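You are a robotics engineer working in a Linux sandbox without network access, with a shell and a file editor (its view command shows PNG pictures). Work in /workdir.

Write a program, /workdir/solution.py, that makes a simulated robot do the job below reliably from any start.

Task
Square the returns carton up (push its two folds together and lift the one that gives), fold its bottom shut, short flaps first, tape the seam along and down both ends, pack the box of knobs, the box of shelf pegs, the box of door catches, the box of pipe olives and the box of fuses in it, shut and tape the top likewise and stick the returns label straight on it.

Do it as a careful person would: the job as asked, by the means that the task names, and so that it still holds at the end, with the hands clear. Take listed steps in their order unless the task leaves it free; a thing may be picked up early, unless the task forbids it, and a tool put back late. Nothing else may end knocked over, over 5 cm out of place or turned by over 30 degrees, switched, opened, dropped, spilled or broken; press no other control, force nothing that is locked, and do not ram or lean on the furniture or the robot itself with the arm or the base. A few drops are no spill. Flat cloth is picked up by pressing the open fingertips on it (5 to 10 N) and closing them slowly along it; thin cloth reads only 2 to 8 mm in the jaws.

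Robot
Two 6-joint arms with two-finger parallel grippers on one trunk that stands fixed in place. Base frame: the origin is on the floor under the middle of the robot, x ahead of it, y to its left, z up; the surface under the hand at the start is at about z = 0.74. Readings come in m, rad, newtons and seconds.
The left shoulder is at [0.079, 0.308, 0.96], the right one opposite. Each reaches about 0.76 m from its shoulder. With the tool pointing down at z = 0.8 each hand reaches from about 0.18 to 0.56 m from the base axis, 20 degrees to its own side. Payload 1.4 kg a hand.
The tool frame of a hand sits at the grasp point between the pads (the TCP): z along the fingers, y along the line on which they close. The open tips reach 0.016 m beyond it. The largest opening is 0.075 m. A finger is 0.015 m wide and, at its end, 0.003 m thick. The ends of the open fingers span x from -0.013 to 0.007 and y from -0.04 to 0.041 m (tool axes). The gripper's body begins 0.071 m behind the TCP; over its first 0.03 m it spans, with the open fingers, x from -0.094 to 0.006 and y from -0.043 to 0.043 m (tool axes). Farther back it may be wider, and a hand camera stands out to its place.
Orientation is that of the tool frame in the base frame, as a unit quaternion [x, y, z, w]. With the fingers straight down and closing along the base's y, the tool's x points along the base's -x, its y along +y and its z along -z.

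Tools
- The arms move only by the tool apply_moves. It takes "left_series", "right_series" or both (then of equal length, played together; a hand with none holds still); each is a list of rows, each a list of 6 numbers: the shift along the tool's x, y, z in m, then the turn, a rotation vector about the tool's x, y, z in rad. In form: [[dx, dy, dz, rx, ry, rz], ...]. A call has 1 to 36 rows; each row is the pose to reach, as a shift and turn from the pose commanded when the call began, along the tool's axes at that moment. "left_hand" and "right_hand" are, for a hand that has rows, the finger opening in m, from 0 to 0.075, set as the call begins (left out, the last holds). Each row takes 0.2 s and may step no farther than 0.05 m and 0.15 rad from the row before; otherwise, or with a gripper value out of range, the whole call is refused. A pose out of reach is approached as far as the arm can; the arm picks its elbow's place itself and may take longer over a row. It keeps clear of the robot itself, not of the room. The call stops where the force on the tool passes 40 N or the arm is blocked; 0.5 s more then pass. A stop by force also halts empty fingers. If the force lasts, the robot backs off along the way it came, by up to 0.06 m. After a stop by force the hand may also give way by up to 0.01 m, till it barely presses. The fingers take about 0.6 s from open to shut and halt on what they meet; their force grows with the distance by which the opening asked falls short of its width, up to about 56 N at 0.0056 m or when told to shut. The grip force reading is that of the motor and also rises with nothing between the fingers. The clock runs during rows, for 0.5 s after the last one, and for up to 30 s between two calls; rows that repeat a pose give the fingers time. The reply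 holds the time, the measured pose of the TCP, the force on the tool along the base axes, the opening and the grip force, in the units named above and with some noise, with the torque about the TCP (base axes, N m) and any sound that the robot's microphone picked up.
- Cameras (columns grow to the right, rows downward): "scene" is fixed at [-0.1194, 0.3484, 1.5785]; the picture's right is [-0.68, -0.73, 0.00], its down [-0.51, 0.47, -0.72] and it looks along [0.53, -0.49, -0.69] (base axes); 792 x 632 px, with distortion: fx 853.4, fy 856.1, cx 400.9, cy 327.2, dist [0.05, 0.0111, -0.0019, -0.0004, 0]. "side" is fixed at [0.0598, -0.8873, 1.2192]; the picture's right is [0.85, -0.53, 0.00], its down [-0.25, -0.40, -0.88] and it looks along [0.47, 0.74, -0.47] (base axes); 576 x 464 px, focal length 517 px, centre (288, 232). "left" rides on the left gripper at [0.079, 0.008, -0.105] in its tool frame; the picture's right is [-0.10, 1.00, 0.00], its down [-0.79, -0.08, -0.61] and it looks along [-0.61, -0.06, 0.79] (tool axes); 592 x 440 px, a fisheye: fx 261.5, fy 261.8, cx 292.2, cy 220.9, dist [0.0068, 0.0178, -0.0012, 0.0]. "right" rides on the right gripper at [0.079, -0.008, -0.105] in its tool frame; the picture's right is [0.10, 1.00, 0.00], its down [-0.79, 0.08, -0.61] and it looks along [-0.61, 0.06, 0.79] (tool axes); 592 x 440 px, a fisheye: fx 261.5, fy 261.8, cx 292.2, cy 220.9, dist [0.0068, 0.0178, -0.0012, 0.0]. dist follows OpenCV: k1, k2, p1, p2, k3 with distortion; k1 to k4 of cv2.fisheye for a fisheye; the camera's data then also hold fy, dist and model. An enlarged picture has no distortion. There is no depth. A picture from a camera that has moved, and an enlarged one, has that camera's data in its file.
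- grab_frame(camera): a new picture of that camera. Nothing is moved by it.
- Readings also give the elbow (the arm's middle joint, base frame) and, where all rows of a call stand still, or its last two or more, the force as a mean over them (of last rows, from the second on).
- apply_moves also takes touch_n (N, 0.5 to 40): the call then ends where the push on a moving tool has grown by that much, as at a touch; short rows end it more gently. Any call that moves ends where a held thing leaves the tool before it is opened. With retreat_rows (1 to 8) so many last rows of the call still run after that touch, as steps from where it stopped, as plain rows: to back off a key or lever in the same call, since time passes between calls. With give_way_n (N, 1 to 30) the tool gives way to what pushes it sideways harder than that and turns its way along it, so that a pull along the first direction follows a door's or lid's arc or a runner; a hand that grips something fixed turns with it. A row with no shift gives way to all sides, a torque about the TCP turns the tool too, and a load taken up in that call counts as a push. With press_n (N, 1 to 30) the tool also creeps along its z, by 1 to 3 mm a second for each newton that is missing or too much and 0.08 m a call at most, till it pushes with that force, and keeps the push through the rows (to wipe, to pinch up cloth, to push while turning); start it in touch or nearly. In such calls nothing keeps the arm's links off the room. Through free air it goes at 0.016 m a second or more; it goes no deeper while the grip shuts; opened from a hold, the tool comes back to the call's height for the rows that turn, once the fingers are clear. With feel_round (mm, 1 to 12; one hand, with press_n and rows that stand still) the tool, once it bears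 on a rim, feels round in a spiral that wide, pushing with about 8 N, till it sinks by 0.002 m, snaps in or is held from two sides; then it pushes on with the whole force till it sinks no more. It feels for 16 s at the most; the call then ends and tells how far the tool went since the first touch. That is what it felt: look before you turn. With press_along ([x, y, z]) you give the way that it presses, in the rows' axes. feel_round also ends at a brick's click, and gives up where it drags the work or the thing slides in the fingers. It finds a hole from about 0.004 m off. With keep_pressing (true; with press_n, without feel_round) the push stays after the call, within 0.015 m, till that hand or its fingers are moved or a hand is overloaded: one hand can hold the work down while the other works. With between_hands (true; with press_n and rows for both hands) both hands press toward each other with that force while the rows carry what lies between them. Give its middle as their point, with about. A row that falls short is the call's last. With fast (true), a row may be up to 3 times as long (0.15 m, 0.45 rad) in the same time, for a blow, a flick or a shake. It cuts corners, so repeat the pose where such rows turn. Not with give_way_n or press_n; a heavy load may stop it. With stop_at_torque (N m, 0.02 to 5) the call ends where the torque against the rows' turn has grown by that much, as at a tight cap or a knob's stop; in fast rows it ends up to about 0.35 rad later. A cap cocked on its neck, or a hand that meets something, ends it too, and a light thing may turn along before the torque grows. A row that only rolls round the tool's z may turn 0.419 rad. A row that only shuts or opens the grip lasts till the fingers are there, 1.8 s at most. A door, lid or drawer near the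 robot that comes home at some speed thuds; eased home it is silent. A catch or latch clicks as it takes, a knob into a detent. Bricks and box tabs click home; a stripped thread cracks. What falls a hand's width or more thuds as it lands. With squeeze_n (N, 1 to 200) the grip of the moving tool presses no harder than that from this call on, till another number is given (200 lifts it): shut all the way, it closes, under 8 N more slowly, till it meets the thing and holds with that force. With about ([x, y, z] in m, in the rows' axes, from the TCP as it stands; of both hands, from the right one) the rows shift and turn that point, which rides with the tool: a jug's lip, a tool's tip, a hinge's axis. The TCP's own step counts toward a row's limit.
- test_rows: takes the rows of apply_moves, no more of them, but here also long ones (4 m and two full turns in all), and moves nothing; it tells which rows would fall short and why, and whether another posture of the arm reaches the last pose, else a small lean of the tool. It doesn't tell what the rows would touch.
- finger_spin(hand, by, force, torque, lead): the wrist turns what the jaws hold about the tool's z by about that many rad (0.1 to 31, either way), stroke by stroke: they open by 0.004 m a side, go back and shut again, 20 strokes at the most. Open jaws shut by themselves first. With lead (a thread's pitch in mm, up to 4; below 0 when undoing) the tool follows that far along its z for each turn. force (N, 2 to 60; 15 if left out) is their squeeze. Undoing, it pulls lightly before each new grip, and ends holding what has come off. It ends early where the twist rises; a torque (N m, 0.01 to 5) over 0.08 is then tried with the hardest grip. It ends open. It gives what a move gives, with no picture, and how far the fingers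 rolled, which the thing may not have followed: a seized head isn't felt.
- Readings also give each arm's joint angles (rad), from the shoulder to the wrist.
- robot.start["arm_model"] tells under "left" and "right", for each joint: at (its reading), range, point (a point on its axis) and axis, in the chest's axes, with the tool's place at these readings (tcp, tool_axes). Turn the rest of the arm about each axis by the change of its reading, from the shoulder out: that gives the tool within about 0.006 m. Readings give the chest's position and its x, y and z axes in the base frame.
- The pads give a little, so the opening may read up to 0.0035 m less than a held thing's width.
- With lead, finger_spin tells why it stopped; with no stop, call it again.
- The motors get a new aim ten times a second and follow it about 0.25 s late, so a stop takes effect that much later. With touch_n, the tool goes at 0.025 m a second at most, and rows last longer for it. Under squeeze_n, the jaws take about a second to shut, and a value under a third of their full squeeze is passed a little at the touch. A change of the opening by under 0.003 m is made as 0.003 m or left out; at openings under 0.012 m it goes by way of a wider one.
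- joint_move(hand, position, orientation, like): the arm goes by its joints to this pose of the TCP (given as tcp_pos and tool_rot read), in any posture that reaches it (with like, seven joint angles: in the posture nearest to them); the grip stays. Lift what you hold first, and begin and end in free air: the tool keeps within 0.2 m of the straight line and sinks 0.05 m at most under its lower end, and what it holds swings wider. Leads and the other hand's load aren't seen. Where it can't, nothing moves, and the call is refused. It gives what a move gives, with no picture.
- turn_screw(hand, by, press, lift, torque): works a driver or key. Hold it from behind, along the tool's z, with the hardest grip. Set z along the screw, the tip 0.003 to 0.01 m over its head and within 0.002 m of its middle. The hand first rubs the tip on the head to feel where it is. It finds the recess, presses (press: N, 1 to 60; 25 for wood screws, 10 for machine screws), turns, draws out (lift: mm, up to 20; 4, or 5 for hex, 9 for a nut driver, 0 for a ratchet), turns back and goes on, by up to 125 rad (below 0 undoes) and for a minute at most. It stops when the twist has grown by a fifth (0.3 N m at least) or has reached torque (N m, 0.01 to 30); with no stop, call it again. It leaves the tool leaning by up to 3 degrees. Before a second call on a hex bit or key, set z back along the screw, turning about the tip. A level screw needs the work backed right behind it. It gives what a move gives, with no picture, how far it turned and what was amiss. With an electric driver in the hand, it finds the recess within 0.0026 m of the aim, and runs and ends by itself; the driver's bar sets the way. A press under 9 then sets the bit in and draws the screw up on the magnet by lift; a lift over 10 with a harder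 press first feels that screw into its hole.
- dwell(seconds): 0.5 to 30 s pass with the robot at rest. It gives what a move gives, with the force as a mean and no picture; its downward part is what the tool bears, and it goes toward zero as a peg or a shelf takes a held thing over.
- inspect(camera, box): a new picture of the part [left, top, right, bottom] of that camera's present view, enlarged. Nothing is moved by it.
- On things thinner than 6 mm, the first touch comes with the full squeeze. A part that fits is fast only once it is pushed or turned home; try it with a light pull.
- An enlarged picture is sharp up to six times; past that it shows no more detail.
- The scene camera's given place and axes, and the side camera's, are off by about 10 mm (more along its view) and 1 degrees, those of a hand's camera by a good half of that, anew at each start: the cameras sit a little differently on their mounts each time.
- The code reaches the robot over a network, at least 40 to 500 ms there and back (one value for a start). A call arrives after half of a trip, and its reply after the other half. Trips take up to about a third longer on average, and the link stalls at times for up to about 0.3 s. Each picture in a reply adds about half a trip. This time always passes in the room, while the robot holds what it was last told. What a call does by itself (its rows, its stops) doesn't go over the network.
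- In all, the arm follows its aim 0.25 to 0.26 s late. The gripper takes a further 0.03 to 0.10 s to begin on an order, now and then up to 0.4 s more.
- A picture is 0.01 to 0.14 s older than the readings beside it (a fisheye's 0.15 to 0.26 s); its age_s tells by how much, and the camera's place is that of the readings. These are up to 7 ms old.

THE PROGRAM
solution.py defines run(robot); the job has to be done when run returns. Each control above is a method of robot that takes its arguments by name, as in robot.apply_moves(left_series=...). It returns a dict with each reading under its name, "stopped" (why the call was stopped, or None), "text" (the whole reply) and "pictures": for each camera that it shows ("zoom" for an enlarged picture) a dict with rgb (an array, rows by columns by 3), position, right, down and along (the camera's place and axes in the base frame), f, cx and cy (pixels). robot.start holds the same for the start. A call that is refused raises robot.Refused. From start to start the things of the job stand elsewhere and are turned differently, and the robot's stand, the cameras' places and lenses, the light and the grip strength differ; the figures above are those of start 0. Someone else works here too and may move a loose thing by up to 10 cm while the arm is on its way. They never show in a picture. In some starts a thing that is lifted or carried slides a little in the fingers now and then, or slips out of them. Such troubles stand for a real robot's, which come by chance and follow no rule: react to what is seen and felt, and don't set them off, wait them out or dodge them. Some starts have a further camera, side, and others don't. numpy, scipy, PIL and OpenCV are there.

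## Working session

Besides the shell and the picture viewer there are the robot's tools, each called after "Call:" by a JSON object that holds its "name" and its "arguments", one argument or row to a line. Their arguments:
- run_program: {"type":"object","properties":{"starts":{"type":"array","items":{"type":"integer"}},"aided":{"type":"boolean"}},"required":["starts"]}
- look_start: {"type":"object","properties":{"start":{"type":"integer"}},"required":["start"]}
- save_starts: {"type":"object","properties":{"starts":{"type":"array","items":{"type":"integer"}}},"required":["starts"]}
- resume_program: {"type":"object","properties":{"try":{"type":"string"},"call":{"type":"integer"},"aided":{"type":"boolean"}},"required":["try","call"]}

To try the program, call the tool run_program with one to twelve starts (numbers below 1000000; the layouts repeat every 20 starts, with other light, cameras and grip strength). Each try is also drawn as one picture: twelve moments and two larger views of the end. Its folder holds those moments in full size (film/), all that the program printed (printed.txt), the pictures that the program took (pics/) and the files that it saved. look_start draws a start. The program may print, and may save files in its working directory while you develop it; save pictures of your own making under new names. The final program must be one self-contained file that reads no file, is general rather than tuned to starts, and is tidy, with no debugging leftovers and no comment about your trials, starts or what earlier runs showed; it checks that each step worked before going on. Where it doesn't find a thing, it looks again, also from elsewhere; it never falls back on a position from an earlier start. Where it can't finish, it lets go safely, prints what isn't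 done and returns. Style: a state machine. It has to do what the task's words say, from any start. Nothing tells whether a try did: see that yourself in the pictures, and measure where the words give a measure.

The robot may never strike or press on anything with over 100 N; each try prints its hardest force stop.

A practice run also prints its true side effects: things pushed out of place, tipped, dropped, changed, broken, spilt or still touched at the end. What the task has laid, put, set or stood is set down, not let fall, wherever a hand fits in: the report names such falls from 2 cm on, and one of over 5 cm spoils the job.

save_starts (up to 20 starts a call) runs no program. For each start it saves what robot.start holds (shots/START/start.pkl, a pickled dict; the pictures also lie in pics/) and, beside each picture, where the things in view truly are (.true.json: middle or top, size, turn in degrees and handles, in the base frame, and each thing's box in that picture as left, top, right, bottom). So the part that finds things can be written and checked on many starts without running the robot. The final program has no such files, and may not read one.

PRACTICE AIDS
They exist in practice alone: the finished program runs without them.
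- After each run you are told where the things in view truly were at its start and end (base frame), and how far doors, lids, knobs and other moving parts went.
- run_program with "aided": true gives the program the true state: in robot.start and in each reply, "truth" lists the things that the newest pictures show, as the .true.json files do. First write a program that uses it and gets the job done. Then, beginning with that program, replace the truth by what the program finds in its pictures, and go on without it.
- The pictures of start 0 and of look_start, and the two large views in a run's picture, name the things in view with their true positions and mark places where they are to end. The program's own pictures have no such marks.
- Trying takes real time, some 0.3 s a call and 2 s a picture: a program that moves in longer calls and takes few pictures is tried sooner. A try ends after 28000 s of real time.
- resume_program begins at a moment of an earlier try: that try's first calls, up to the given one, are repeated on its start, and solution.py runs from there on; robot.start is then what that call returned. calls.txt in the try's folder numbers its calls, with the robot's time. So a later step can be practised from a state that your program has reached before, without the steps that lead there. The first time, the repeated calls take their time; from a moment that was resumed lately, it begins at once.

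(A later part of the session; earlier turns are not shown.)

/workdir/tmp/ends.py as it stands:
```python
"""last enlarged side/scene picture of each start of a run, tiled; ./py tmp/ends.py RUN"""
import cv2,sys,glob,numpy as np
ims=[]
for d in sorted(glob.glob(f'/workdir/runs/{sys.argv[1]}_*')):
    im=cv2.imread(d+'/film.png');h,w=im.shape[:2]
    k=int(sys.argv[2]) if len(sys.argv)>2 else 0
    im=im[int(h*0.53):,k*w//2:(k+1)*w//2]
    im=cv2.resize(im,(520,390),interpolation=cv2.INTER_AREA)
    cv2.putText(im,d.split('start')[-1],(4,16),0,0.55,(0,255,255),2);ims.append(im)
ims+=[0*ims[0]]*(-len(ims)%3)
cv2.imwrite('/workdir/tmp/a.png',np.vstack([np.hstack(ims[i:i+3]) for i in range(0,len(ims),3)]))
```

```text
truly, parts that move: returns carton left bottom flap turns from 90 (shut) to 0 (open) degrees: 0 at the start, 0 to 152.5 on the way, 89.7 at the end; returns carton front bottom flap turns from 90 (shut) to 0 (open) degrees: 0 at the start, -5.3 to 90.3 on the way, 90 at the end; returns carton left wall turns from 90 (shut) to 0 (open) degrees: 2 at the start, 2 to 135 on the way, 89.3 at the end; returns carton back bottom flap turns from 90 (shut) to 0 (open) degrees: 0 at the start, -5.2 to 90.3 on the way, 90 at the end; returns carton back wall turns from 90 (shut) to 0 (open) degrees: 178 at the start, 45 to 178 on the way, 90.7 at the end; returns carton right bottom flap turns from 90 (shut) to 0 (open) degrees: -0 at the start, -0.9 to 156.5 on the way, 89.7 at the end; returns carton left top flap turns from 90 (shut) to 0 (open) degrees: 0 at the start, 0 to 149.9 on the way, 90 at the end; returns carton right wall turns from 90 (shut) to 0 (open) degrees: 2 at the start, 2 to 135 on the way, 89.3 at the end
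The carton is packed, taped and labelled.

start 454: the program ran to its end; ended at 1242 s after 1046 calls; force stops 0; side effects: none; picture: runs/089_start454/film.png
truly, at the start (base frame, m): returns carton middle [0.525, -0.245, 0.742], turned -90.0 degrees; box of knobs middle [0.392, -0.064, 0.758], turned 102.0 degrees; returns carton inside top [0.48, -0.245, 0.828], turned -90.0 degrees; box of shelf pegs middle [0.48, 0.031, 0.755], turned -96.0 degrees; box of door catches middle [0.405, 0.15, 0.757], turned -128.0 degrees; box of pipe olives middle [0.543, 0.146, 0.756], turned -153.0 degrees; box of fuses middle [0.723, -0.115, 0.754], turned 86.0 degrees; returns label middle [0.63, 0.055, 0.815], turned -90.0 degrees; returns carton left bottom flap middle [0.435, -0.21, 0.749], turned to 0.0 degrees (shut 90.0, open 0.0); returns carton front bottom flap middle [0.431, -0.245, 0.742], turned to 0.0 degrees (shut 90.0, open 0.0); returns carton back bottom flap middle [0.431, -0.415, 0.752], turned to 0.0 degrees (shut 90.0, open 0.0); returns carton left wall middle [0.525, -0.21, 0.749], turned to 2.0 degrees (shut 90.0, open 0.0); returns carton right bottom flap middle [0.435, -0.45, 0.745], turned to -0.0 degrees (shut 90.0, open 0.0); returns carton back wall middle [0.525, -0.415, 0.752], turned to 178.0 degrees (shut 90.0, open 0.0); returns carton right wall middle [0.525, -0.45, 0.745], turned to 2.0 degrees (shut 90.0, open 0.0); returns carton left top flap middle [0.615, -0.21, 0.749], turned to 0.0 degrees (shut 90.0, open 0.0)
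truly, at the end (base frame, m): returns carton middle [0.532, -0.094, 0.792], turned -53.0 degrees; returns label middle [0.498, -0.12, 0.845], turned -146.0 degrees; returns carton back top flap middle [0.429, -0.175, 0.843], turned to 90.2 degrees (shut 90.0, open 0.0); returns carton right top flap middle [0.51, -0.211, 0.839], turned to 90.0 degrees (shut 90.0, open 0.0); returns carton back wall middle [0.395, -0.201, 0.792], turned to 91.2 degrees (shut 90.0, open 0.0); returns carton front top flap middle [0.497, -0.12, 0.843], turned to 90.3 degrees (shut 90.0, open 0.0); returns carton left top flap middle [0.416, -0.084, 0.839], turned to 90.0 degrees (shut 90.0, open 0.0); returns carton right wall middle [0.537, -0.245, 0.792], turned to 88.8 degrees (shut 90.0, open 0.0); returns carton left wall middle [0.39, -0.05, 0.792], turned to 88.8 degrees (shut 90.0, open 0.0); label feeder middle [0.656, 0.055, 0.777], turned -90.0 degrees
truly, parts that move: returns carton left bottom flap turns from 90 (shut) to 0 (open) degrees: 0 at the start, 0 to 149.5 on the way, 89.7 at the end; returns carton front bottom flap turns from 90 (shut) to 0 (open) degrees: 0 at the start, -4.2 to 90.3 on the way, 90 at the end; returns carton back bottom flap turns from 90 (shut) to 0 (open) degrees: 0 at the start, -4.7 to 90.3 on the way, 90 at the end; returns carton left wall turns from 90 (shut) to 0 (open) degrees: 2 at the start, 2 to 135 on the way, 88.8 at the end; returns carton right bottom flap turns from 90 (shut) to 0 (open) degrees: -0 at the start, -1.1 to 144.4 on the way, 89.7 at the end; returns carton back wall turns from 90 (shut) to 0 (open) degrees: 178 at the start, 45 to 178 on the way, 91.2 at the end; returns carton right wall turns from 90 (shut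) to 0 (open) degrees: 2 at the start, 2 to 135 on the way, 88.8 at the end; returns carton left top flap turns from 90 (shut) to 0 (open) degrees: 0 at the start, -1 to 142.3 on the way, 90 at the end
While trying to tape the top: stopped in row 11 (right hand): the held thing left the tool.
The carton is packed, taped and labelled.

start 455: the program ran to its end; ended at 1049 s after 961 calls; force stops 0; side effects: none; picture: runs/089_start455/film.png
truly, at the start (base frame, m): returns carton middle [0.379, -0.229, 0.742], turned -85.0 degrees; box of knobs middle [0.343, -0.007, 0.758], turned 2.0 degrees; returns carton inside top [0.334, -0.233, 0.828], turned -85.0 degrees; box of shelf pegs middle [0.32, 0.079, 0.755], turned 111.0 degrees; box of door catches middle [0.38, 0.232, 0.757], turned -67.0 degrees; box of pipe olives middle [0.452, 0.06, 0.756], turned 81.0 degrees; box of fuses middle [0.468, -0.03, 0.754], turned 16.0 degrees; returns label middle [0.546, 0.141, 0.815], turned -88.0 degrees; returns carton left bottom flap middle [0.286, -0.202, 0.749], turned to 0.0 degrees (shut 90.0, open 0.0); returns carton left wall middle [0.375, -0.194, 0.749], turned to 2.0 degrees (shut 90.0, open 0.0); returns carton front bottom flap middle [0.285, -0.238, 0.742], turned to 0.0 degrees (shut 90.0, open 0.0); returns carton left top flap middle [0.465, -0.185, 0.749], turned to 0.0 degrees (shut 90.0, open 0.0); returns carton front top flap middle [0.472, -0.22, 0.742], turned to 0.0 degrees (shut 90.0, open 0.0); returns carton back bottom flap middle [0.301, -0.407, 0.752], turned to 0.0 degrees (shut 90.0, open 0.0); returns carton back wall middle [0.395, -0.398, 0.752], turned to 178.0 degrees (shut 90.0, open 0.0); returns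 carton right bottom flap middle [0.309, -0.441, 0.745], turned to -0.0 degrees (shut 90.0, open 0.0)
truly, at the end (base frame, m): returns carton middle [0.532, -0.098, 0.792], turned -49.0 degrees; box of knobs middle [0.511, -0.124, 0.765], turned -48.0 degrees; returns carton inside top [0.467, -0.155, 0.748], turned -49.0 degrees; box of shelf pegs middle [0.465, -0.156, 0.76], turned -49.0 degrees; box of door catches middle [0.426, -0.194, 0.764], turned 131.0 degrees; box of pipe olives middle [0.503, -0.127, 0.799], turned -49.0 degrees; box of fuses middle [0.433, -0.187, 0.795], turned -49.0 degrees; returns label middle [0.434, -0.187, 0.845], turned -138.0 degrees; returns carton back top flap middle [0.438, -0.188, 0.843], turned to 90.3 degrees (shut 90.0, open 0.0); returns carton right top flap middle [0.519, -0.217, 0.836], turned to 93.9 degrees (shut 90.0, open 0.0); returns carton front top flap middle [0.5, -0.126, 0.843], turned to 90.3 degrees (shut 90.0, open 0.0); returns carton left top flap middle [0.418, -0.097, 0.839], turned to 90.0 degrees (shut 90.0, open 0.0); returns carton back wall middle [0.405, -0.216, 0.792], turned to 92.0 degrees (shut 90.0, open 0.0); returns carton right wall middle [0.549, -0.249, 0.792], turned to 88.0 degrees (shut 90.0, open 0.0); returns carton back bottom flap middle [0.438, -0.188, 0.742], turned to 90.0 degrees (shut 90.0, open 0.0); returns carton left wall middle [0.388, -0.065, 0.792], turned to 88.0 degrees (shut 90.0, open 0.0)
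truly, parts that move: returns carton left bottom flap turns from 90 (shut) to 0 (open) degrees: 0 at the start, -0.4 to 150.2 on the way, 89.7 at the end; returns carton left wall turns from 90 (shut) to 0 (open) degrees: 2 at the start, 2 to 135 on the way, 88 at the end; returns carton front bottom flap turns from 90 (shut) to 0 (open) degrees: 0 at the start, -5.6 to 90.3 on the way, 90 at the end; returns carton left top flap turns from 90 (shut) to 0 (open) degrees: 0 at the start, 0 to 145.5 on the way, 90 at the end; returns carton front top flap turns from 90 (shut) to 0 (open) degrees: 0 at the start, -1.5 to 90.3 on the way, 90.3 at the end; returns carton back bottom flap turns from 90 (shut) to 0 (open) degrees: 0 at the start, -4.2 to 90.4 on the way, 90 at the end; returns carton back wall turns from 90 (shut) to 0 (open) degrees: 178 at the start, 45 to 178 on the way, 92 at the end; returns carton right bottom flap turns from 90 (shut) to 0 (open) degrees: -0 at the start, -0 to 160.2 on the way, 89.7 at the end
While trying to fold the bottom's long flaps: the long flaps don't stay folded.
The carton is packed, taped and labelled.

start 456: the program ran to its end; ended at 1170 s after 898 calls; force stops 0; side effects: none; picture: runs/089_start456/film.png
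truly, at the start (base frame, m): returns carton middle [0.515, -0.216, 0.742], turned -103.0 degrees; box of knobs middle [0.422, 0.018, 0.758], turned -36.0 degrees; returns carton inside top [0.472, -0.206, 0.828], turned -103.0 degrees; box of shelf pegs middle [0.294, 0.18, 0.755], turned 54.0 degrees; box of door catches middle [0.384, 0.164, 0.757], turned 68.0 degrees; box of pipe olives middle [0.327, 0.005, 0.756], turned 114.0 degrees; box of fuses middle [0.588, -0.029, 0.754], turned -154.0 degrees; returns label middle [0.578, 0.118, 0.815], turned -76.0 degrees; returns carton left bottom flap middle [0.436, -0.161, 0.749], turned to 0.0 degrees (shut 90.0, open 0.0); returns carton front bottom flap middle [0.424, -0.195, 0.742], turned to 0.0 degrees (shut 90.0, open 0.0); returns carton back bottom flap middle [0.386, -0.36, 0.752], turned to 0.0 degrees (shut 90.0, open 0.0); returns carton left wall middle [0.523, -0.182, 0.749], turned to 2.0 degrees (shut 90.0, open 0.0); returns carton right bottom flap middle [0.381, -0.395, 0.745], turned to -0.0 degrees (shut 90.0, open 0.0); returns carton back wall middle [0.477, -0.381, 0.752], turned to 178.0 degrees (shut 90.0, open 0.0); returns carton right wall middle [0.469, -0.416, 0.745], turned to 2.0 degrees (shut 90.0, open 0.0); returns carton left top flap middle [0.611, -0.202, 0.749], turned to 0.0 degrees (shut 90.0, open 0.0)
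truly, at the end (base frame, m): returns carton middle [0.54, -0.103, 0.792], turned -49.0 degrees; box of knobs middle [0.512, -0.126, 0.765], turned 134.0 degrees; box of shelf pegs middle [0.474, -0.161, 0.758], turned -50.0 degrees; box of pipe olives middle [0.509, -0.135, 0.799], turned 134.0 degrees; box of fuses middle [0.439, -0.188, 0.795], turned -46.0 degrees; returns label middle [0.506, -0.131, 0.845], turned -140.0 degrees; returns carton back top flap middle [0.443, -0.19, 0.843], turned to 90.3 degrees (shut 90.0, open 0.0); returns carton right top flap middle [0.526, -0.22, 0.838], turned to 91.0 degrees (shut 90.0, open 0.0); returns carton front top flap middle [0.508, -0.131, 0.843], turned to 90.4 degrees (shut 90.0, open 0.0); returns carton back wall middle [0.41, -0.218, 0.792], turned to 90.7 degrees (shut 90.0, open 0.0); returns carton left top flap middle [0.424, -0.101, 0.837], turned to 92.9 degrees (shut 90.0, open 0.0); returns carton right wall middle [0.555, -0.252, 0.792], turned to 89.3 degrees (shut 90.0, open 0.0); returns carton back bottom flap middle [0.443, -0.19, 0.742], turned to 90.0 degrees (shut 90.0, open 0.0); returns carton left wall middle [0.395, -0.068, 0.792], turned to 89.3 degrees (shut 90.0, open 0.0); returns carton right bottom flap middle [0.526, -0.22, 0.745], turned to 89.7 degrees (shut 90.0, open 0.0); returns carton front bottom flap middle [0.508, -0.131, 0.742], turned to 90.0 degrees (shut 90.0, open 0.0)
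truly, parts that move: returns carton left bottom flap turns from 90 (shut) to 0 (open) degrees: 0 at the start, -0.2 to 147.3 on the way, 89.7 at the end; returns carton front bottom flap turns from 90 (shut) to 0 (open) degrees: 0 at the start, -4.1 to 90.3 on the way, 90 at the end; returns carton back bottom flap turns from 90 (shut) to 0 (open) degrees: 0 at the start, -4 to 90.3 on the way, 90 at the end; returns carton left wall turns from 90 (shut) to 0 (open) degrees: 2 at the start, 2 to 135 on the way, 89.3 at the end; returns carton right bottom flap turns from 90 (shut) to 0 (open) degrees: -0 at the start, -1 to 151.3 on the way, 89.7 at the end; returns carton back wall turns from 90 (shut) to 0 (open) degrees: 178 at the start, 45 to 178 on the way, 90.7 at the end; returns carton right wall turns from 90 (shut) to 0 (open) degrees: 2 at the start, 2 to 135 on the way, 89.3 at the end; returns carton left top flap turns from 90 (shut) to 0 (open) degrees: 0 at the start, 0 to 156 on the way, 92.9 at the end
While trying to tape the bottom: stopped in row 1 (right hand): the held thing left the tool.
The carton is packed, taped and labelled.

start 457: the program ran to its end; ended at 1365 s after 1017 calls; force stops 0; side effects: none; picture: runs/089_start457/film.png
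truly, at the start (base frame, m): returns carton middle [0.447, -0.21, 0.742], turned -112.0 degrees; box of knobs middle [0.358, -0.005, 0.758], turned 20.0 degrees; returns carton inside top [0.405, -0.193, 0.828], turned -112.0 degrees; box of shelf pegs middle [0.379, 0.255, 0.755], turned 99.0 degrees; box of door catches middle [0.392, 0.149, 0.757], turned 47.0 degrees; box of pipe olives middle [0.539, 0.011, 0.756], turned -6.0 degrees; box of fuses middle [0.666, 0.023, 0.754], turned -21.0 degrees; returns label middle [0.53, 0.148, 0.815], turned -66.0 degrees; returns carton left bottom flap middle [0.377, -0.144, 0.749], turned to 0.0 degrees (shut 90.0, open 0.0); returns carton front bottom flap middle [0.36, -0.175, 0.742], turned to 0.0 degrees (shut 90.0, open 0.0); returns carton left wall middle [0.46, -0.178, 0.749], turned to 2.0 degrees (shut 90.0, open 0.0); returns carton back bottom flap middle [0.295, -0.332, 0.752], turned to 0.0 degrees (shut 90.0, open 0.0); returns carton left top flap middle [0.543, -0.212, 0.749], turned to 0.0 degrees (shut 90.0, open 0.0); returns carton back wall middle [0.382, -0.367, 0.752], turned to 178.0 degrees (shut 90.0, open 0.0); returns carton front top flap middle [0.533, -0.246, 0.742], turned to 0.0 degrees (shut 90.0, open 0.0); returns carton right bottom flap middle [0.285, -0.366, 0.745], turned to -0.0 degrees (shut 90.0, open 0.0)
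truly, at the end (base frame, m): returns carton middle [0.537, -0.098, 0.792], turned -49.0 degrees; box of pipe olives middle [0.508, -0.132, 0.799], turned 131.0 degrees; returns label middle [0.51, -0.127, 0.845], turned -138.0 degrees; returns carton back top flap middle [0.443, -0.189, 0.843], turned to 90.2 degrees (shut 90.0, open 0.0); returns carton front top flap middle [0.505, -0.127, 0.843], turned to 90.3 degrees (shut 90.0, open 0.0); returns carton left top flap middle [0.423, -0.097, 0.838], turned to 91.8 degrees (shut 90.0, open 0.0); returns carton right top flap middle [0.525, -0.218, 0.839], turned to 90.8 degrees (shut 90.0, open 0.0); returns carton back wall middle [0.411, -0.217, 0.792], turned to 92.3 degrees (shut 90.0, open 0.0); returns carton left wall middle [0.394, -0.066, 0.792], turned to 87.7 degrees (shut 90.0, open 0.0); returns carton right wall middle [0.554, -0.25, 0.792], turned to 87.7 degrees (shut 90.0, open 0.0); returns carton back bottom flap middle [0.443, -0.189, 0.742], turned to 90.0 degrees (shut 90.0, open 0.0); returns carton front bottom flap middle [0.505, -0.127, 0.742], turned to 90.0 degrees (shut 90.0, open 0.0); returns carton right bottom flap middle [0.525, -0.218, 0.745], turned to 89.7 degrees (shut 90.0, open 0.0); label feeder middle [0.553, 0.159, 0.777], turned -66.0 degrees; carton leaflet middle [0.735, -0.286, 0.873], turned -86.0 degrees
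truly, parts that move: returns carton left bottom flap turns from 90 (shut) to 0 (open) degrees: 0 at the start, -0.1 to 141.7 on the way, 89.7 at the end; returns carton front bottom flap turns from 90 (shut) to 0 (open) degrees: 0 at the start, -5.1 to 90.3 on the way, 90 at the end; returns carton left wall turns from 90 (shut) to 0 (open) degrees: 2 at the start, 2 to 135 on the way, 87.7 at the end; returns carton back bottom flap turns from 90 (shut) to 0 (open) degrees: 0 at the start, -4.2 to 90.3 on the way, 90 at the end; returns carton left top flap turns from 90 (shut) to 0 (open) degrees: 0 at the start, 0 to 151.4 on the way, 91.8 at the end; returns carton back wall turns from 90 (shut) to 0 (open) degrees: 178 at the start, 45 to 178 on the way, 92.3 at the end; returns carton front top flap turns from 90 (shut) to 0 (open) degrees: 0 at the start, -1.4 to 90.3 on the way, 90.3 at the end; returns carton right bottom flap turns from 90 (shut) to 0 (open) degrees: -0 at the start, -1 to 163.8 on the way, 89.7 at the end
While trying to tape the bottom: the left hand has slid off the seam.
While trying to fold the bottom's long flaps: the long flaps don't stay folded.
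The carton is packed, taped and labelled.

start 458: the program ran to its end; ended at 1369 s after 1013 calls; force stops 0; side effects: none; picture: runs/089_start458/film.png
truly, at the start (base frame, m): returns carton middle [0.525, -0.195, 0.742], turned -90.0 degrees; box of knobs middle [0.425, 0.224, 0.758], turned 18.0 degrees; returns carton inside top [0.48, -0.195, 0.828], turned -90.0 degrees; box of shelf pegs middle [0.53, 0.147, 0.755], turned -121.0 degrees; box of door catches middle [0.398, 0.058, 0.757], turned -54.0 degrees; box of pipe olives middle [0.5, -0.017, 0.756], turned 0.0 degrees; box of fuses middle [0.66, -0.037, 0.754], turned 147.0 degrees; returns label middle [0.63, 0.105, 0.815], turned -90.0 degrees; returns carton left bottom flap middle [0.435, -0.16, 0.749], turned to 0.0 degrees (shut 90.0, open 0.0); returns carton front bottom flap middle [0.431, -0.195, 0.742], turned to 0.0 degrees (shut 90.0, open 0.0); returns carton left wall middle [0.525, -0.16, 0.749], turned to 2.0 degrees (shut 90.0, open 0.0); returns carton back bottom flap middle [0.431, -0.365, 0.752], turned to 0.0 degrees (shut 90.0, open 0.0); returns carton right bottom flap middle [0.435, -0.4, 0.745], turned to -0.0 degrees (shut 90.0, open 0.0); returns carton back wall middle [0.525, -0.365, 0.752], turned to 178.0 degrees (shut 90.0, open 0.0); returns carton left top flap middle [0.615, -0.16, 0.749], turned to 0.0 degrees (shut 90.0, open 0.0); returns carton front top flap middle [0.619, -0.195, 0.742], turned to 0.0 degrees (shut 90.0, open 0.0)
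truly, at the end (base frame, m): returns carton middle [0.533, -0.1, 0.792], turned -52.0 degrees; box of knobs middle [0.505, -0.122, 0.765], turned -51.0 degrees; returns carton inside top [0.465, -0.154, 0.748], turned -52.0 degrees; box of shelf pegs middle [0.466, -0.152, 0.76], turned -49.0 degrees; box of door catches middle [0.421, -0.189, 0.764], turned 128.0 degrees; box of pipe olives middle [0.497, -0.126, 0.799], turned -52.0 degrees; box of fuses middle [0.429, -0.186, 0.795], turned -52.0 degrees; returns label middle [0.427, -0.187, 0.845], turned -142.0 degrees; returns carton back top flap middle [0.431, -0.182, 0.843], turned to 90.3 degrees (shut 90.0, open 0.0); returns carton front top flap middle [0.499, -0.127, 0.843], turned to 90.3 degrees (shut 90.0, open 0.0); returns carton left top flap middle [0.417, -0.092, 0.837], turned to 92.4 degrees (shut 90.0, open 0.0); returns carton right top flap middle [0.514, -0.216, 0.839], turned to 90.9 degrees (shut 90.0, open 0.0); returns carton left wall middle [0.39, -0.059, 0.792], turned to 89.5 degrees (shut 90.0, open 0.0); returns carton back wall middle [0.397, -0.208, 0.792], turned to 90.5 degrees (shut 90.0, open 0.0); returns carton right wall middle [0.54, -0.25, 0.792], turned to 89.5 degrees (shut 90.0, open 0.0); returns carton back bottom flap middle [0.431, -0.182, 0.742], turned to 90.0 degrees (shut 90.0, open 0.0)
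truly, parts that move: returns carton left bottom flap turns from 90 (shut) to 0 (open) degrees: 0 at the start, 0 to 143.2 on the way, 89.7 at the end; returns carton front bottom flap turns from 90 (shut) to 0 (open) degrees: 0 at the start, -5.6 to 90.3 on the way, 90 at the end; returns carton left wall turns from 90 (shut) to 0 (open) degrees: 2 at the start, 2 to 135 on the way, 89.5 at the end; returns carton back bottom flap turns from 90 (shut) to 0 (open) degrees: 0 at the start, -4.6 to 90.3 on the way, 90 at the end; returns carton right bottom flap turns from 90 (shut) to 0 (open) degrees: -0 at the start, -0.6 to 162.4 on the way, 89.7 at the end; returns carton back wall turns from 90 (shut) to 0 (open) degrees: 178 at the start, 45 to 178 on the way, 90.5 at the end; returns carton left top flap turns from 90 (shut) to 0 (open) degrees: 0 at the start, -1.2 to 154.8 on the way, 92.4 at the end; returns carton front top flap turns from 90 (shut) to 0 (open) degrees: 0 at the start, -0.8 to 90.4 on the way, 90.3 at the end
The carton is packed, taped and labelled.

start 459: the program ran to its end; ended at 1243 s after 1022 calls; force stops 0; side effects: none; picture: runs/089_start459/film.png
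truly, at the start (base frame, m): returns carton middle [0.519, -0.197, 0.742], turned -108.0 degrees; box of knobs middle [0.544, -0.003, 0.758], turned -155.0 degrees; returns carton inside top [0.477, -0.183, 0.828], turned -108.0 degrees; box of shelf pegs middle [0.347, 0.222, 0.755], turned -9.0 degrees; box of door catches middle [0.342, -0.003, 0.757], turned 87.0 degrees; box of pipe olives middle [0.671, -0.034, 0.756], turned -147.0 degrees; box of fuses middle [0.458, 0.146, 0.754], turned 73.0 degrees; returns label middle [0.61, 0.13, 0.815], turned -66.0 degrees; returns carton front bottom flap middle [0.43, -0.169, 0.742], turned to 0.0 degrees (shut 90.0, open 0.0); returns carton left bottom flap middle [0.444, -0.136, 0.749], turned to 0.0 degrees (shut 90.0, open 0.0); returns carton back bottom flap middle [0.379, -0.331, 0.752], turned to 0.0 degrees (shut 90.0, open 0.0); returns carton right bottom flap middle [0.372, -0.365, 0.745], turned to -0.0 degrees (shut 90.0, open 0.0); returns carton left wall middle [0.53, -0.163, 0.749], turned to 2.0 degrees (shut 90.0, open 0.0); returns carton back wall middle [0.468, -0.359, 0.752], turned to 178.0 degrees (shut 90.0, open 0.0); returns carton right wall middle [0.458, -0.393, 0.745], turned to 2.0 degrees (shut 90.0, open 0.0); returns carton left top flap middle [0.616, -0.19, 0.749], turned to 0.0 degrees (shut 90.0, open 0.0)
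truly, at the end (base frame, m): returns carton middle [0.536, -0.099, 0.792], turned -48.0 degrees; box of knobs middle [0.508, -0.125, 0.765], turned 132.0 degrees; returns carton inside top [0.471, -0.157, 0.748], turned -48.0 degrees; box of shelf pegs middle [0.471, -0.158, 0.76], turned 129.0 degrees; box of door catches middle [0.431, -0.196, 0.764], turned -48.0 degrees; box of fuses middle [0.437, -0.19, 0.795], turned 132.0 degrees; returns label middle [0.509, -0.125, 0.845], turned -138.0 degrees; returns carton back top flap middle [0.439, -0.187, 0.843], turned to 90.5 degrees (shut 90.0, open 0.0); returns carton right top flap middle [0.524, -0.217, 0.834], turned to 96.8 degrees (shut 90.0, open 0.0); returns carton front top flap middle [0.504, -0.128, 0.843], turned to 90.4 degrees (shut 90.0, open 0.0); returns carton left top flap middle [0.42, -0.098, 0.837], turned to 93.1 degrees (shut 90.0, open 0.0); returns carton back wall middle [0.407, -0.216, 0.792], turned to 90.6 degrees (shut 90.0, open 0.0); returns carton right wall middle [0.552, -0.249, 0.792], turned to 89.4 degrees (shut 90.0, open 0.0); returns carton back bottom flap middle [0.439, -0.187, 0.742], turned to 90.0 degrees (shut 90.0, open 0.0); returns carton left wall middle [0.391, -0.066, 0.792], turned to 89.4 degrees (shut 90.0, open 0.0); returns carton right bottom flap middle [0.524, -0.217, 0.745], turned to 89.7 degrees (shut 90.0, open 0.0)
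truly, parts that move: returns carton front bottom flap turns from 90 (shut) to 0 (open) degrees: 0 at the start, -6.8 to 90.4 on the way, 90 at the end; returns carton left bottom flap turns from 90 (shut) to 0 (open) degrees: 0 at the start, -0.3 to 151.9 on the way, 89.7 at the end; returns carton back bottom flap turns from 90 (shut) to 0 (open) degrees: 0 at the start, -6.7 to 90.4 on the way, 90 at the end; returns carton right bottom flap turns from 90 (shut) to 0 (open) degrees: -0 at the start, -1 to 157.4 on the way, 89.7 at the end; returns carton left wall turns from 90 (shut) to 0 (open) degrees: 2 at the start, 2 to 135 on the way, 89.4 at the end; returns carton back wall turns from 90 (shut) to 0 (open) degrees: 178 at the start, 45 to 178 on the way, 90.6 at the end; returns carton right wall turns from 90 (shut) to 0 (open) degrees: 2 at the start, 2 to 135 on the way, 89.4 at the end; returns carton left top flap turns from 90 (shut) to 0 (open) degrees: 0 at the start, -0.3 to 141.3 on the way, 93.1 at the end
While trying to fold the top's long flaps: the long flaps don't stay folded.
The carton is packed, taped and labelled.

start 446: the program ran to its end; ended at 1042 s after 929 calls; force stops 0; side effects: none; picture: runs/089_start446/film.png
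truly, at the start (base frame, m): returns carton middle [0.461, -0.215, 0.742], turned -65.0 degrees; box of knobs middle [0.468, 0.015, 0.758], turned 83.0 degrees; returns carton inside top [0.421, -0.234, 0.828], turned -65.0 degrees; box of shelf pegs middle [0.454, 0.145, 0.755], turned 133.0 degrees; box of door catches middle [0.374, 0.012, 0.757], turned -123.0 degrees; box of pipe olives middle [0.744, -0.113, 0.756], turned 114.0 degrees; box of fuses middle [0.617, -0.077, 0.754], turned -147.0 degrees; returns label middle [0.597, 0.097, 0.815], turned -79.0 degrees; returns carton left bottom flap middle [0.365, -0.221, 0.749], turned to 0.0 degrees (shut 90.0, open 0.0); returns carton front bottom flap middle [0.376, -0.255, 0.742], turned to 0.0 degrees (shut 90.0, open 0.0); returns carton left wall middle [0.446, -0.183, 0.749], turned to 2.0 degrees (shut 90.0, open 0.0); returns carton back bottom flap middle [0.449, -0.408, 0.752], turned to 0.0 degrees (shut 90.0, open 0.0); returns carton right bottom flap middle [0.468, -0.438, 0.745], turned to -0.0 degrees (shut 90.0, open 0.0); returns carton back wall middle [0.534, -0.368, 0.752], turned to 178.0 degrees (shut 90.0, open 0.0); returns carton left top flap middle [0.527, -0.144, 0.749], turned to 0.0 degrees (shut 90.0, open 0.0); returns carton front top flap middle [0.546, -0.174, 0.742], turned to 0.0 degrees (shut 90.0, open 0.0)
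truly, at the end (base frame, m): returns carton middle [0.54, -0.103, 0.792], turned -49.0 degrees; box of knobs middle [0.509, -0.125, 0.765], turned -49.0 degrees; returns carton inside top [0.474, -0.159, 0.748], turned -49.0 degrees; box of shelf pegs middle [0.471, -0.162, 0.76], turned 132.0 degrees; box of door catches middle [0.43, -0.197, 0.764], turned 131.0 degrees; box of pipe olives middle [0.506, -0.132, 0.799], turned -49.0 degrees; box of fuses middle [0.437, -0.189, 0.795], turned -48.0 degrees; returns label middle [0.51, -0.126, 0.845], turned -140.0 degrees; returns carton back top flap middle [0.442, -0.189, 0.843], turned to 90.3 degrees (shut 90.0, open 0.0); returns carton left top flap middle [0.423, -0.1, 0.838], turned to 91.1 degrees (shut 90.0, open 0.0); returns carton front top flap middle [0.507, -0.131, 0.843], turned to 90.3 degrees (shut 90.0, open 0.0); returns carton right top flap middle [0.526, -0.22, 0.839], turned to 90.6 degrees (shut 90.0, open 0.0); returns carton left wall middle [0.395, -0.068, 0.792], turned to 89.5 degrees (shut 90.0, open 0.0); returns carton back wall middle [0.409, -0.217, 0.792], turned to 90.5 degrees (shut 90.0, open 0.0); returns carton back bottom flap middle [0.442, -0.189, 0.742], turned to 90.0 degrees (shut 90.0, open 0.0); returns carton right wall middle [0.554, -0.252, 0.792], turned to 89.5 degrees (shut 90.0, open 0.0)
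truly, parts that move: returns carton left bottom flap turns from 90 (shut) to 0 (open) degrees: 0 at the start, 0 to 143.3 on the way, 89.7 at the end; returns carton front bottom flap turns from 90 (shut) to 0 (open) degrees: 0 at the start, -3.3 to 90.3 on the way, 90 at the end; returns carton left wall turns from 90 (shut) to 0 (open) degrees: 2 at the start, 2 to 135 on the way, 89.5 at the end; returns carton back bottom flap turns from 90 (shut) to 0 (open) degrees: 0 at the start, -3.3 to 90.3 on the way, 90 at the end; returns carton right bottom flap turns from 90 (shut) to 0 (open) degrees: -0 at the start, -0.9 to 143.5 on the way, 89.7 at the end; returns carton back wall turns from 90 (shut) to 0 (open) degrees: 178 at the start, 45 to 178 on the way, 90.5 at the end; returns carton left top flap turns from 90 (shut) to 0 (open) degrees: 0 at the start, 0 to 151.5 on the way, 91.1 at the end; returns carton front top flap turns from 90 (shut) to 0 (open) degrees: 0 at the start, 0 to 90.3 on the way, 90.3 at the end
The carton is packed, taped and labelled.

start 450: the program ran to its end; ended at 987 s after 897 calls; force stops 0; side effects: none; picture: runs/089_start450/film.png
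truly, at the start (base frame, m): returns carton middle [0.425, -0.195, 0.742], turned -90.0 degrees; box of knobs middle [0.285, 0.142, 0.758], turned -66.0 degrees; returns carton inside top [0.38, -0.195, 0.828], turned -90.0 degrees; box of shelf pegs middle [0.41, 0.079, 0.755], turned -4.0 degrees; box of door catches middle [0.398, 0.206, 0.757], turned 108.0 degrees; box of pipe olives middle [0.445, -0.005, 0.756], turned -5.0 degrees; box of fuses middle [0.608, -0.047, 0.754], turned 23.0 degrees; returns label middle [0.53, 0.105, 0.815], turned -90.0 degrees; returns carton left bottom flap middle [0.335, -0.16, 0.749], turned to 0.0 degrees (shut 90.0, open 0.0); returns carton front bottom flap middle [0.331, -0.195, 0.742], turned to 0.0 degrees (shut 90.0, open 0.0); returns carton left wall middle [0.425, -0.16, 0.749], turned to 2.0 degrees (shut 90.0, open 0.0); returns carton back bottom flap middle [0.331, -0.365, 0.752], turned to 0.0 degrees (shut 90.0, open 0.0); returns carton left top flap middle [0.515, -0.16, 0.749], turned to 0.0 degrees (shut 90.0, open 0.0); returns carton front top flap middle [0.519, -0.195, 0.742], turned to 0.0 degrees (shut 90.0, open 0.0); returns carton back wall middle [0.425, -0.365, 0.752], turned to 178.0 degrees (shut 90.0, open 0.0); returns carton right bottom flap middle [0.335, -0.4, 0.745], turned to -0.0 degrees (shut 90.0, open 0.0)
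truly, at the end (base frame, m): returns carton middle [0.532, -0.093, 0.792], turned -46.0 degrees; box of knobs middle [0.502, -0.116, 0.765], turned 135.0 degrees; box of shelf pegs middle [0.467, -0.159, 0.758], turned 135.0 degrees; box of door catches middle [0.428, -0.199, 0.764], turned 134.0 degrees; box of pipe olives middle [0.501, -0.125, 0.799], turned 134.0 degrees; box of fuses middle [0.437, -0.188, 0.795], turned -46.0 degrees; returns label middle [0.498, -0.125, 0.845], turned -136.0 degrees; returns carton back top flap middle [0.44, -0.186, 0.843], turned to 90.3 degrees (shut 90.0, open 0.0); returns carton right top flap middle [0.525, -0.211, 0.838], turned to 91.4 degrees (shut 90.0, open 0.0); returns carton front top flap middle [0.501, -0.123, 0.843], turned to 90.4 degrees (shut 90.0, open 0.0); returns carton left top flap middle [0.416, -0.098, 0.837], turned to 92.3 degrees (shut 90.0, open 0.0); returns carton back wall middle [0.409, -0.216, 0.792], turned to 90.9 degrees (shut 90.0, open 0.0); returns carton right wall middle [0.556, -0.242, 0.792], turned to 89.1 degrees (shut 90.0, open 0.0); returns carton back bottom flap middle [0.44, -0.186, 0.742], turned to 90.0 degrees (shut 90.0, open 0.0); returns carton left wall middle [0.385, -0.068, 0.792], turned to 89.1 degrees (shut 90.0, open 0.0); returns carton right bottom flap middle [0.525, -0.211, 0.745], turned to 89.7 degrees (shut 90.0, open 0.0)
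truly, parts that move: returns carton left bottom flap turns from 90 (shut) to 0 (open) degrees: 0 at the start, 0 to 140.5 on the way, 89.7 at the end; returns carton front bottom flap turns from 90 (shut) to 0 (open) degrees: 0 at the start, -6.2 to 90.3 on the way, 90 at the end; returns carton left wall turns from 90 (shut) to 0 (open) degrees: 2 at the start, 2 to 135 on the way, 89.1 at the end; returns carton back bottom flap turns from 90 (shut) to 0 (open) degrees: 0 at the start, -6.8 to 90.3 on the way, 90 at the end; returns carton left top flap turns from 90 (shut) to 0 (open) degrees: 0 at the start, 0 to 153.5 on the way, 92.3 at the end; returns carton front top flap turns from 90 (shut) to 0 (open) degrees: 0 at the start, -1.4 to 90.4 on the way, 90.4 at the end; returns carton back wall turns from 90 (shut) to 0 (open) degrees: 178 at the start, 45 to 178 on the way, 90.9 at the end; returns carton right bottom flap turns from 90 (shut) to 0 (open) degrees: -0 at the start, -1.5 to 160.3 on the way, 89.7 at the end
The carton is packed, taped and labelled.

start 453: the program ran to its end; ended at 1252 s after 956 calls; force stops 0; side effects: none; picture: runs/089_start453/film.png
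truly, at the start (base frame, m): returns carton middle [0.362, -0.171, 0.742], turned -79.0 degrees; box of knobs middle [0.525, 0.057, 0.758], turned -89.0 degrees; returns carton inside top [0.318, -0.18, 0.828], turned -79.0 degrees; box of shelf pegs middle [0.335, 0.051, 0.755], turned 55.0 degrees; box of door catches middle [0.417, 0.268, 0.757], turned 106.0 degrees; box of pipe olives middle [0.443, 0.054, 0.756], turned -95.0 degrees; box of fuses middle [0.616, 0.065, 0.754], turned -147.0 degrees; returns label middle [0.536, 0.209, 0.815], turned -112.0 degrees; returns carton left wall middle [0.355, -0.136, 0.749], turned to 2.0 degrees (shut 90.0, open 0.0); returns carton left bottom flap middle [0.267, -0.154, 0.749], turned to 0.0 degrees (shut 90.0, open 0.0); returns carton front bottom flap middle [0.27, -0.189, 0.742], turned to 0.0 degrees (shut 90.0, open 0.0); returns carton left top flap middle [0.443, -0.118, 0.749], turned to 0.0 degrees (shut 90.0, open 0.0); returns carton front top flap middle [0.454, -0.152, 0.742], turned to 0.0 degrees (shut 90.0, open 0.0); returns carton back wall middle [0.396, -0.337, 0.752], turned to 178.0 degrees (shut 90.0, open 0.0); returns carton back bottom flap middle [0.304, -0.356, 0.752], turned to 0.0 degrees (shut 90.0, open 0.0); returns carton back top flap middle [0.488, -0.319, 0.752], turned to 0.0 degrees (shut 90.0, open 0.0)
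truly, at the end (base frame, m): returns carton middle [0.533, -0.099, 0.792], turned -51.0 degrees; box of knobs middle [0.505, -0.126, 0.765], turned 131.0 degrees; returns carton inside top [0.466, -0.154, 0.748], turned -51.0 degrees; box of shelf pegs middle [0.467, -0.155, 0.758], turned -50.0 degrees; box of door catches middle [0.425, -0.192, 0.764], turned -51.0 degrees; box of pipe olives middle [0.501, -0.133, 0.799], turned 129.0 degrees; box of fuses middle [0.431, -0.186, 0.795], turned 129.0 degrees; returns label middle [0.506, -0.125, 0.845], turned -140.0 degrees; returns carton back top flap middle [0.434, -0.184, 0.843], turned to 90.3 degrees (shut 90.0, open 0.0); returns carton front top flap middle [0.5, -0.127, 0.843], turned to 90.4 degrees (shut 90.0, open 0.0); returns carton right top flap middle [0.516, -0.217, 0.838], turned to 91.5 degrees (shut 90.0, open 0.0); returns carton left top flap middle [0.418, -0.094, 0.837], turned to 92.6 degrees (shut 90.0, open 0.0); returns carton back wall middle [0.401, -0.211, 0.792], turned to 91.3 degrees (shut 90.0, open 0.0); returns carton right wall middle [0.544, -0.25, 0.792], turned to 88.7 degrees (shut 90.0, open 0.0); returns carton left wall middle [0.39, -0.061, 0.792], turned to 88.7 degrees (shut 90.0, open 0.0); returns carton back bottom flap middle [0.434, -0.184, 0.742], turned to 90.0 degrees (shut 90.0, open 0.0)
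truly, parts that move: returns carton left wall turns from 90 (shut) to 0 (open) degrees: 2 at the start, 2 to 135 on the way, 88.7 at the end; returns carton left bottom flap turns from 90 (shut) to 0 (open) degrees: 0 at the start, 0 to 154.7 on the way, 89.7 at the end; returns carton front bottom flap turns from 90 (shut) to 0 (open) degrees: 0 at the start, -4.9 to 90.4 on the way, 90 at the end; returns carton left top flap turns from 90 (shut) to 0 (open) degrees: 0 at the start, -0.6 to 153.6 on the way, 92.6 at the end; returns carton front top flap turns from 90 (shut) to 0 (open) degrees: 0 at the start, -1.2 to 90.4 on the way, 90.4 at the end; returns carton back wall turns from 90 (shut) to 0 (open) degrees: 178 at the start, 45 to 178 on the way, 91.3 at the end; returns carton back bottom flap turns from 90 (shut) to 0 (open) degrees: 0 at the start, -7.2 to 90.3 on the way, 90 at the end; returns carton back top flap turns from 90 (shut) to 0 (open) degrees: 0 at the start, -1.8 to 90.4 on the way, 90.3 at the end
The carton is packed, taped and labelled.
```

```bash
cd /workdir; cp solution.py bak/solution_089.py; rm -rf bak/src_089; cp -r src bak/src_089; wc -l solution.py; ./py tmp/ends.py 089; ls -la tmp/a.png; tail -30 tmp/mix1.txt
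```

```text
3386 solution.py
-rw-r--r-- 1 agent agent 2963454 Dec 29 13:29 tmp/a.png
99 The carton is packed, taped and labelled.
   mem 611
100 The carton is packed, taped and labelled.
101 While trying to square the carton up: the arms can't square the carton.
square > open_out > plan_squaring > best
gave up
102 The carton is packed, taped and labelled.
103 The carton is packed, taped and labelled.
104 While trying to stand it on end: an arm finds no free way.
stand > approach > travel
gave up
105 The carton is packed, taped and labelled.
106 The carton is packed, taped and labelled.
107 The carton is packed, taped and labelled.
108 While trying to make room for the carton: the arms can't reach the pipe olives.
clear > make_room > sweep > best
gave up
109 The carton is packed, taped and labelled.
   mem 611
110 The carton is packed, taped and labelled.
111 The carton is packed, taped and labelled.
112 The carton is packed, taped and labelled.
113 The carton is packed, taped and labelled.
114 The carton is packed, taped and labelled.
115 The carton is packed, taped and labelled.
116 The carton is packed, taped and labelled.
117 The carton is packed, taped and labelled.
118 The carton is packed, taped and labelled.
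119 The carton is packed, taped and labelled.
   mem 630
```

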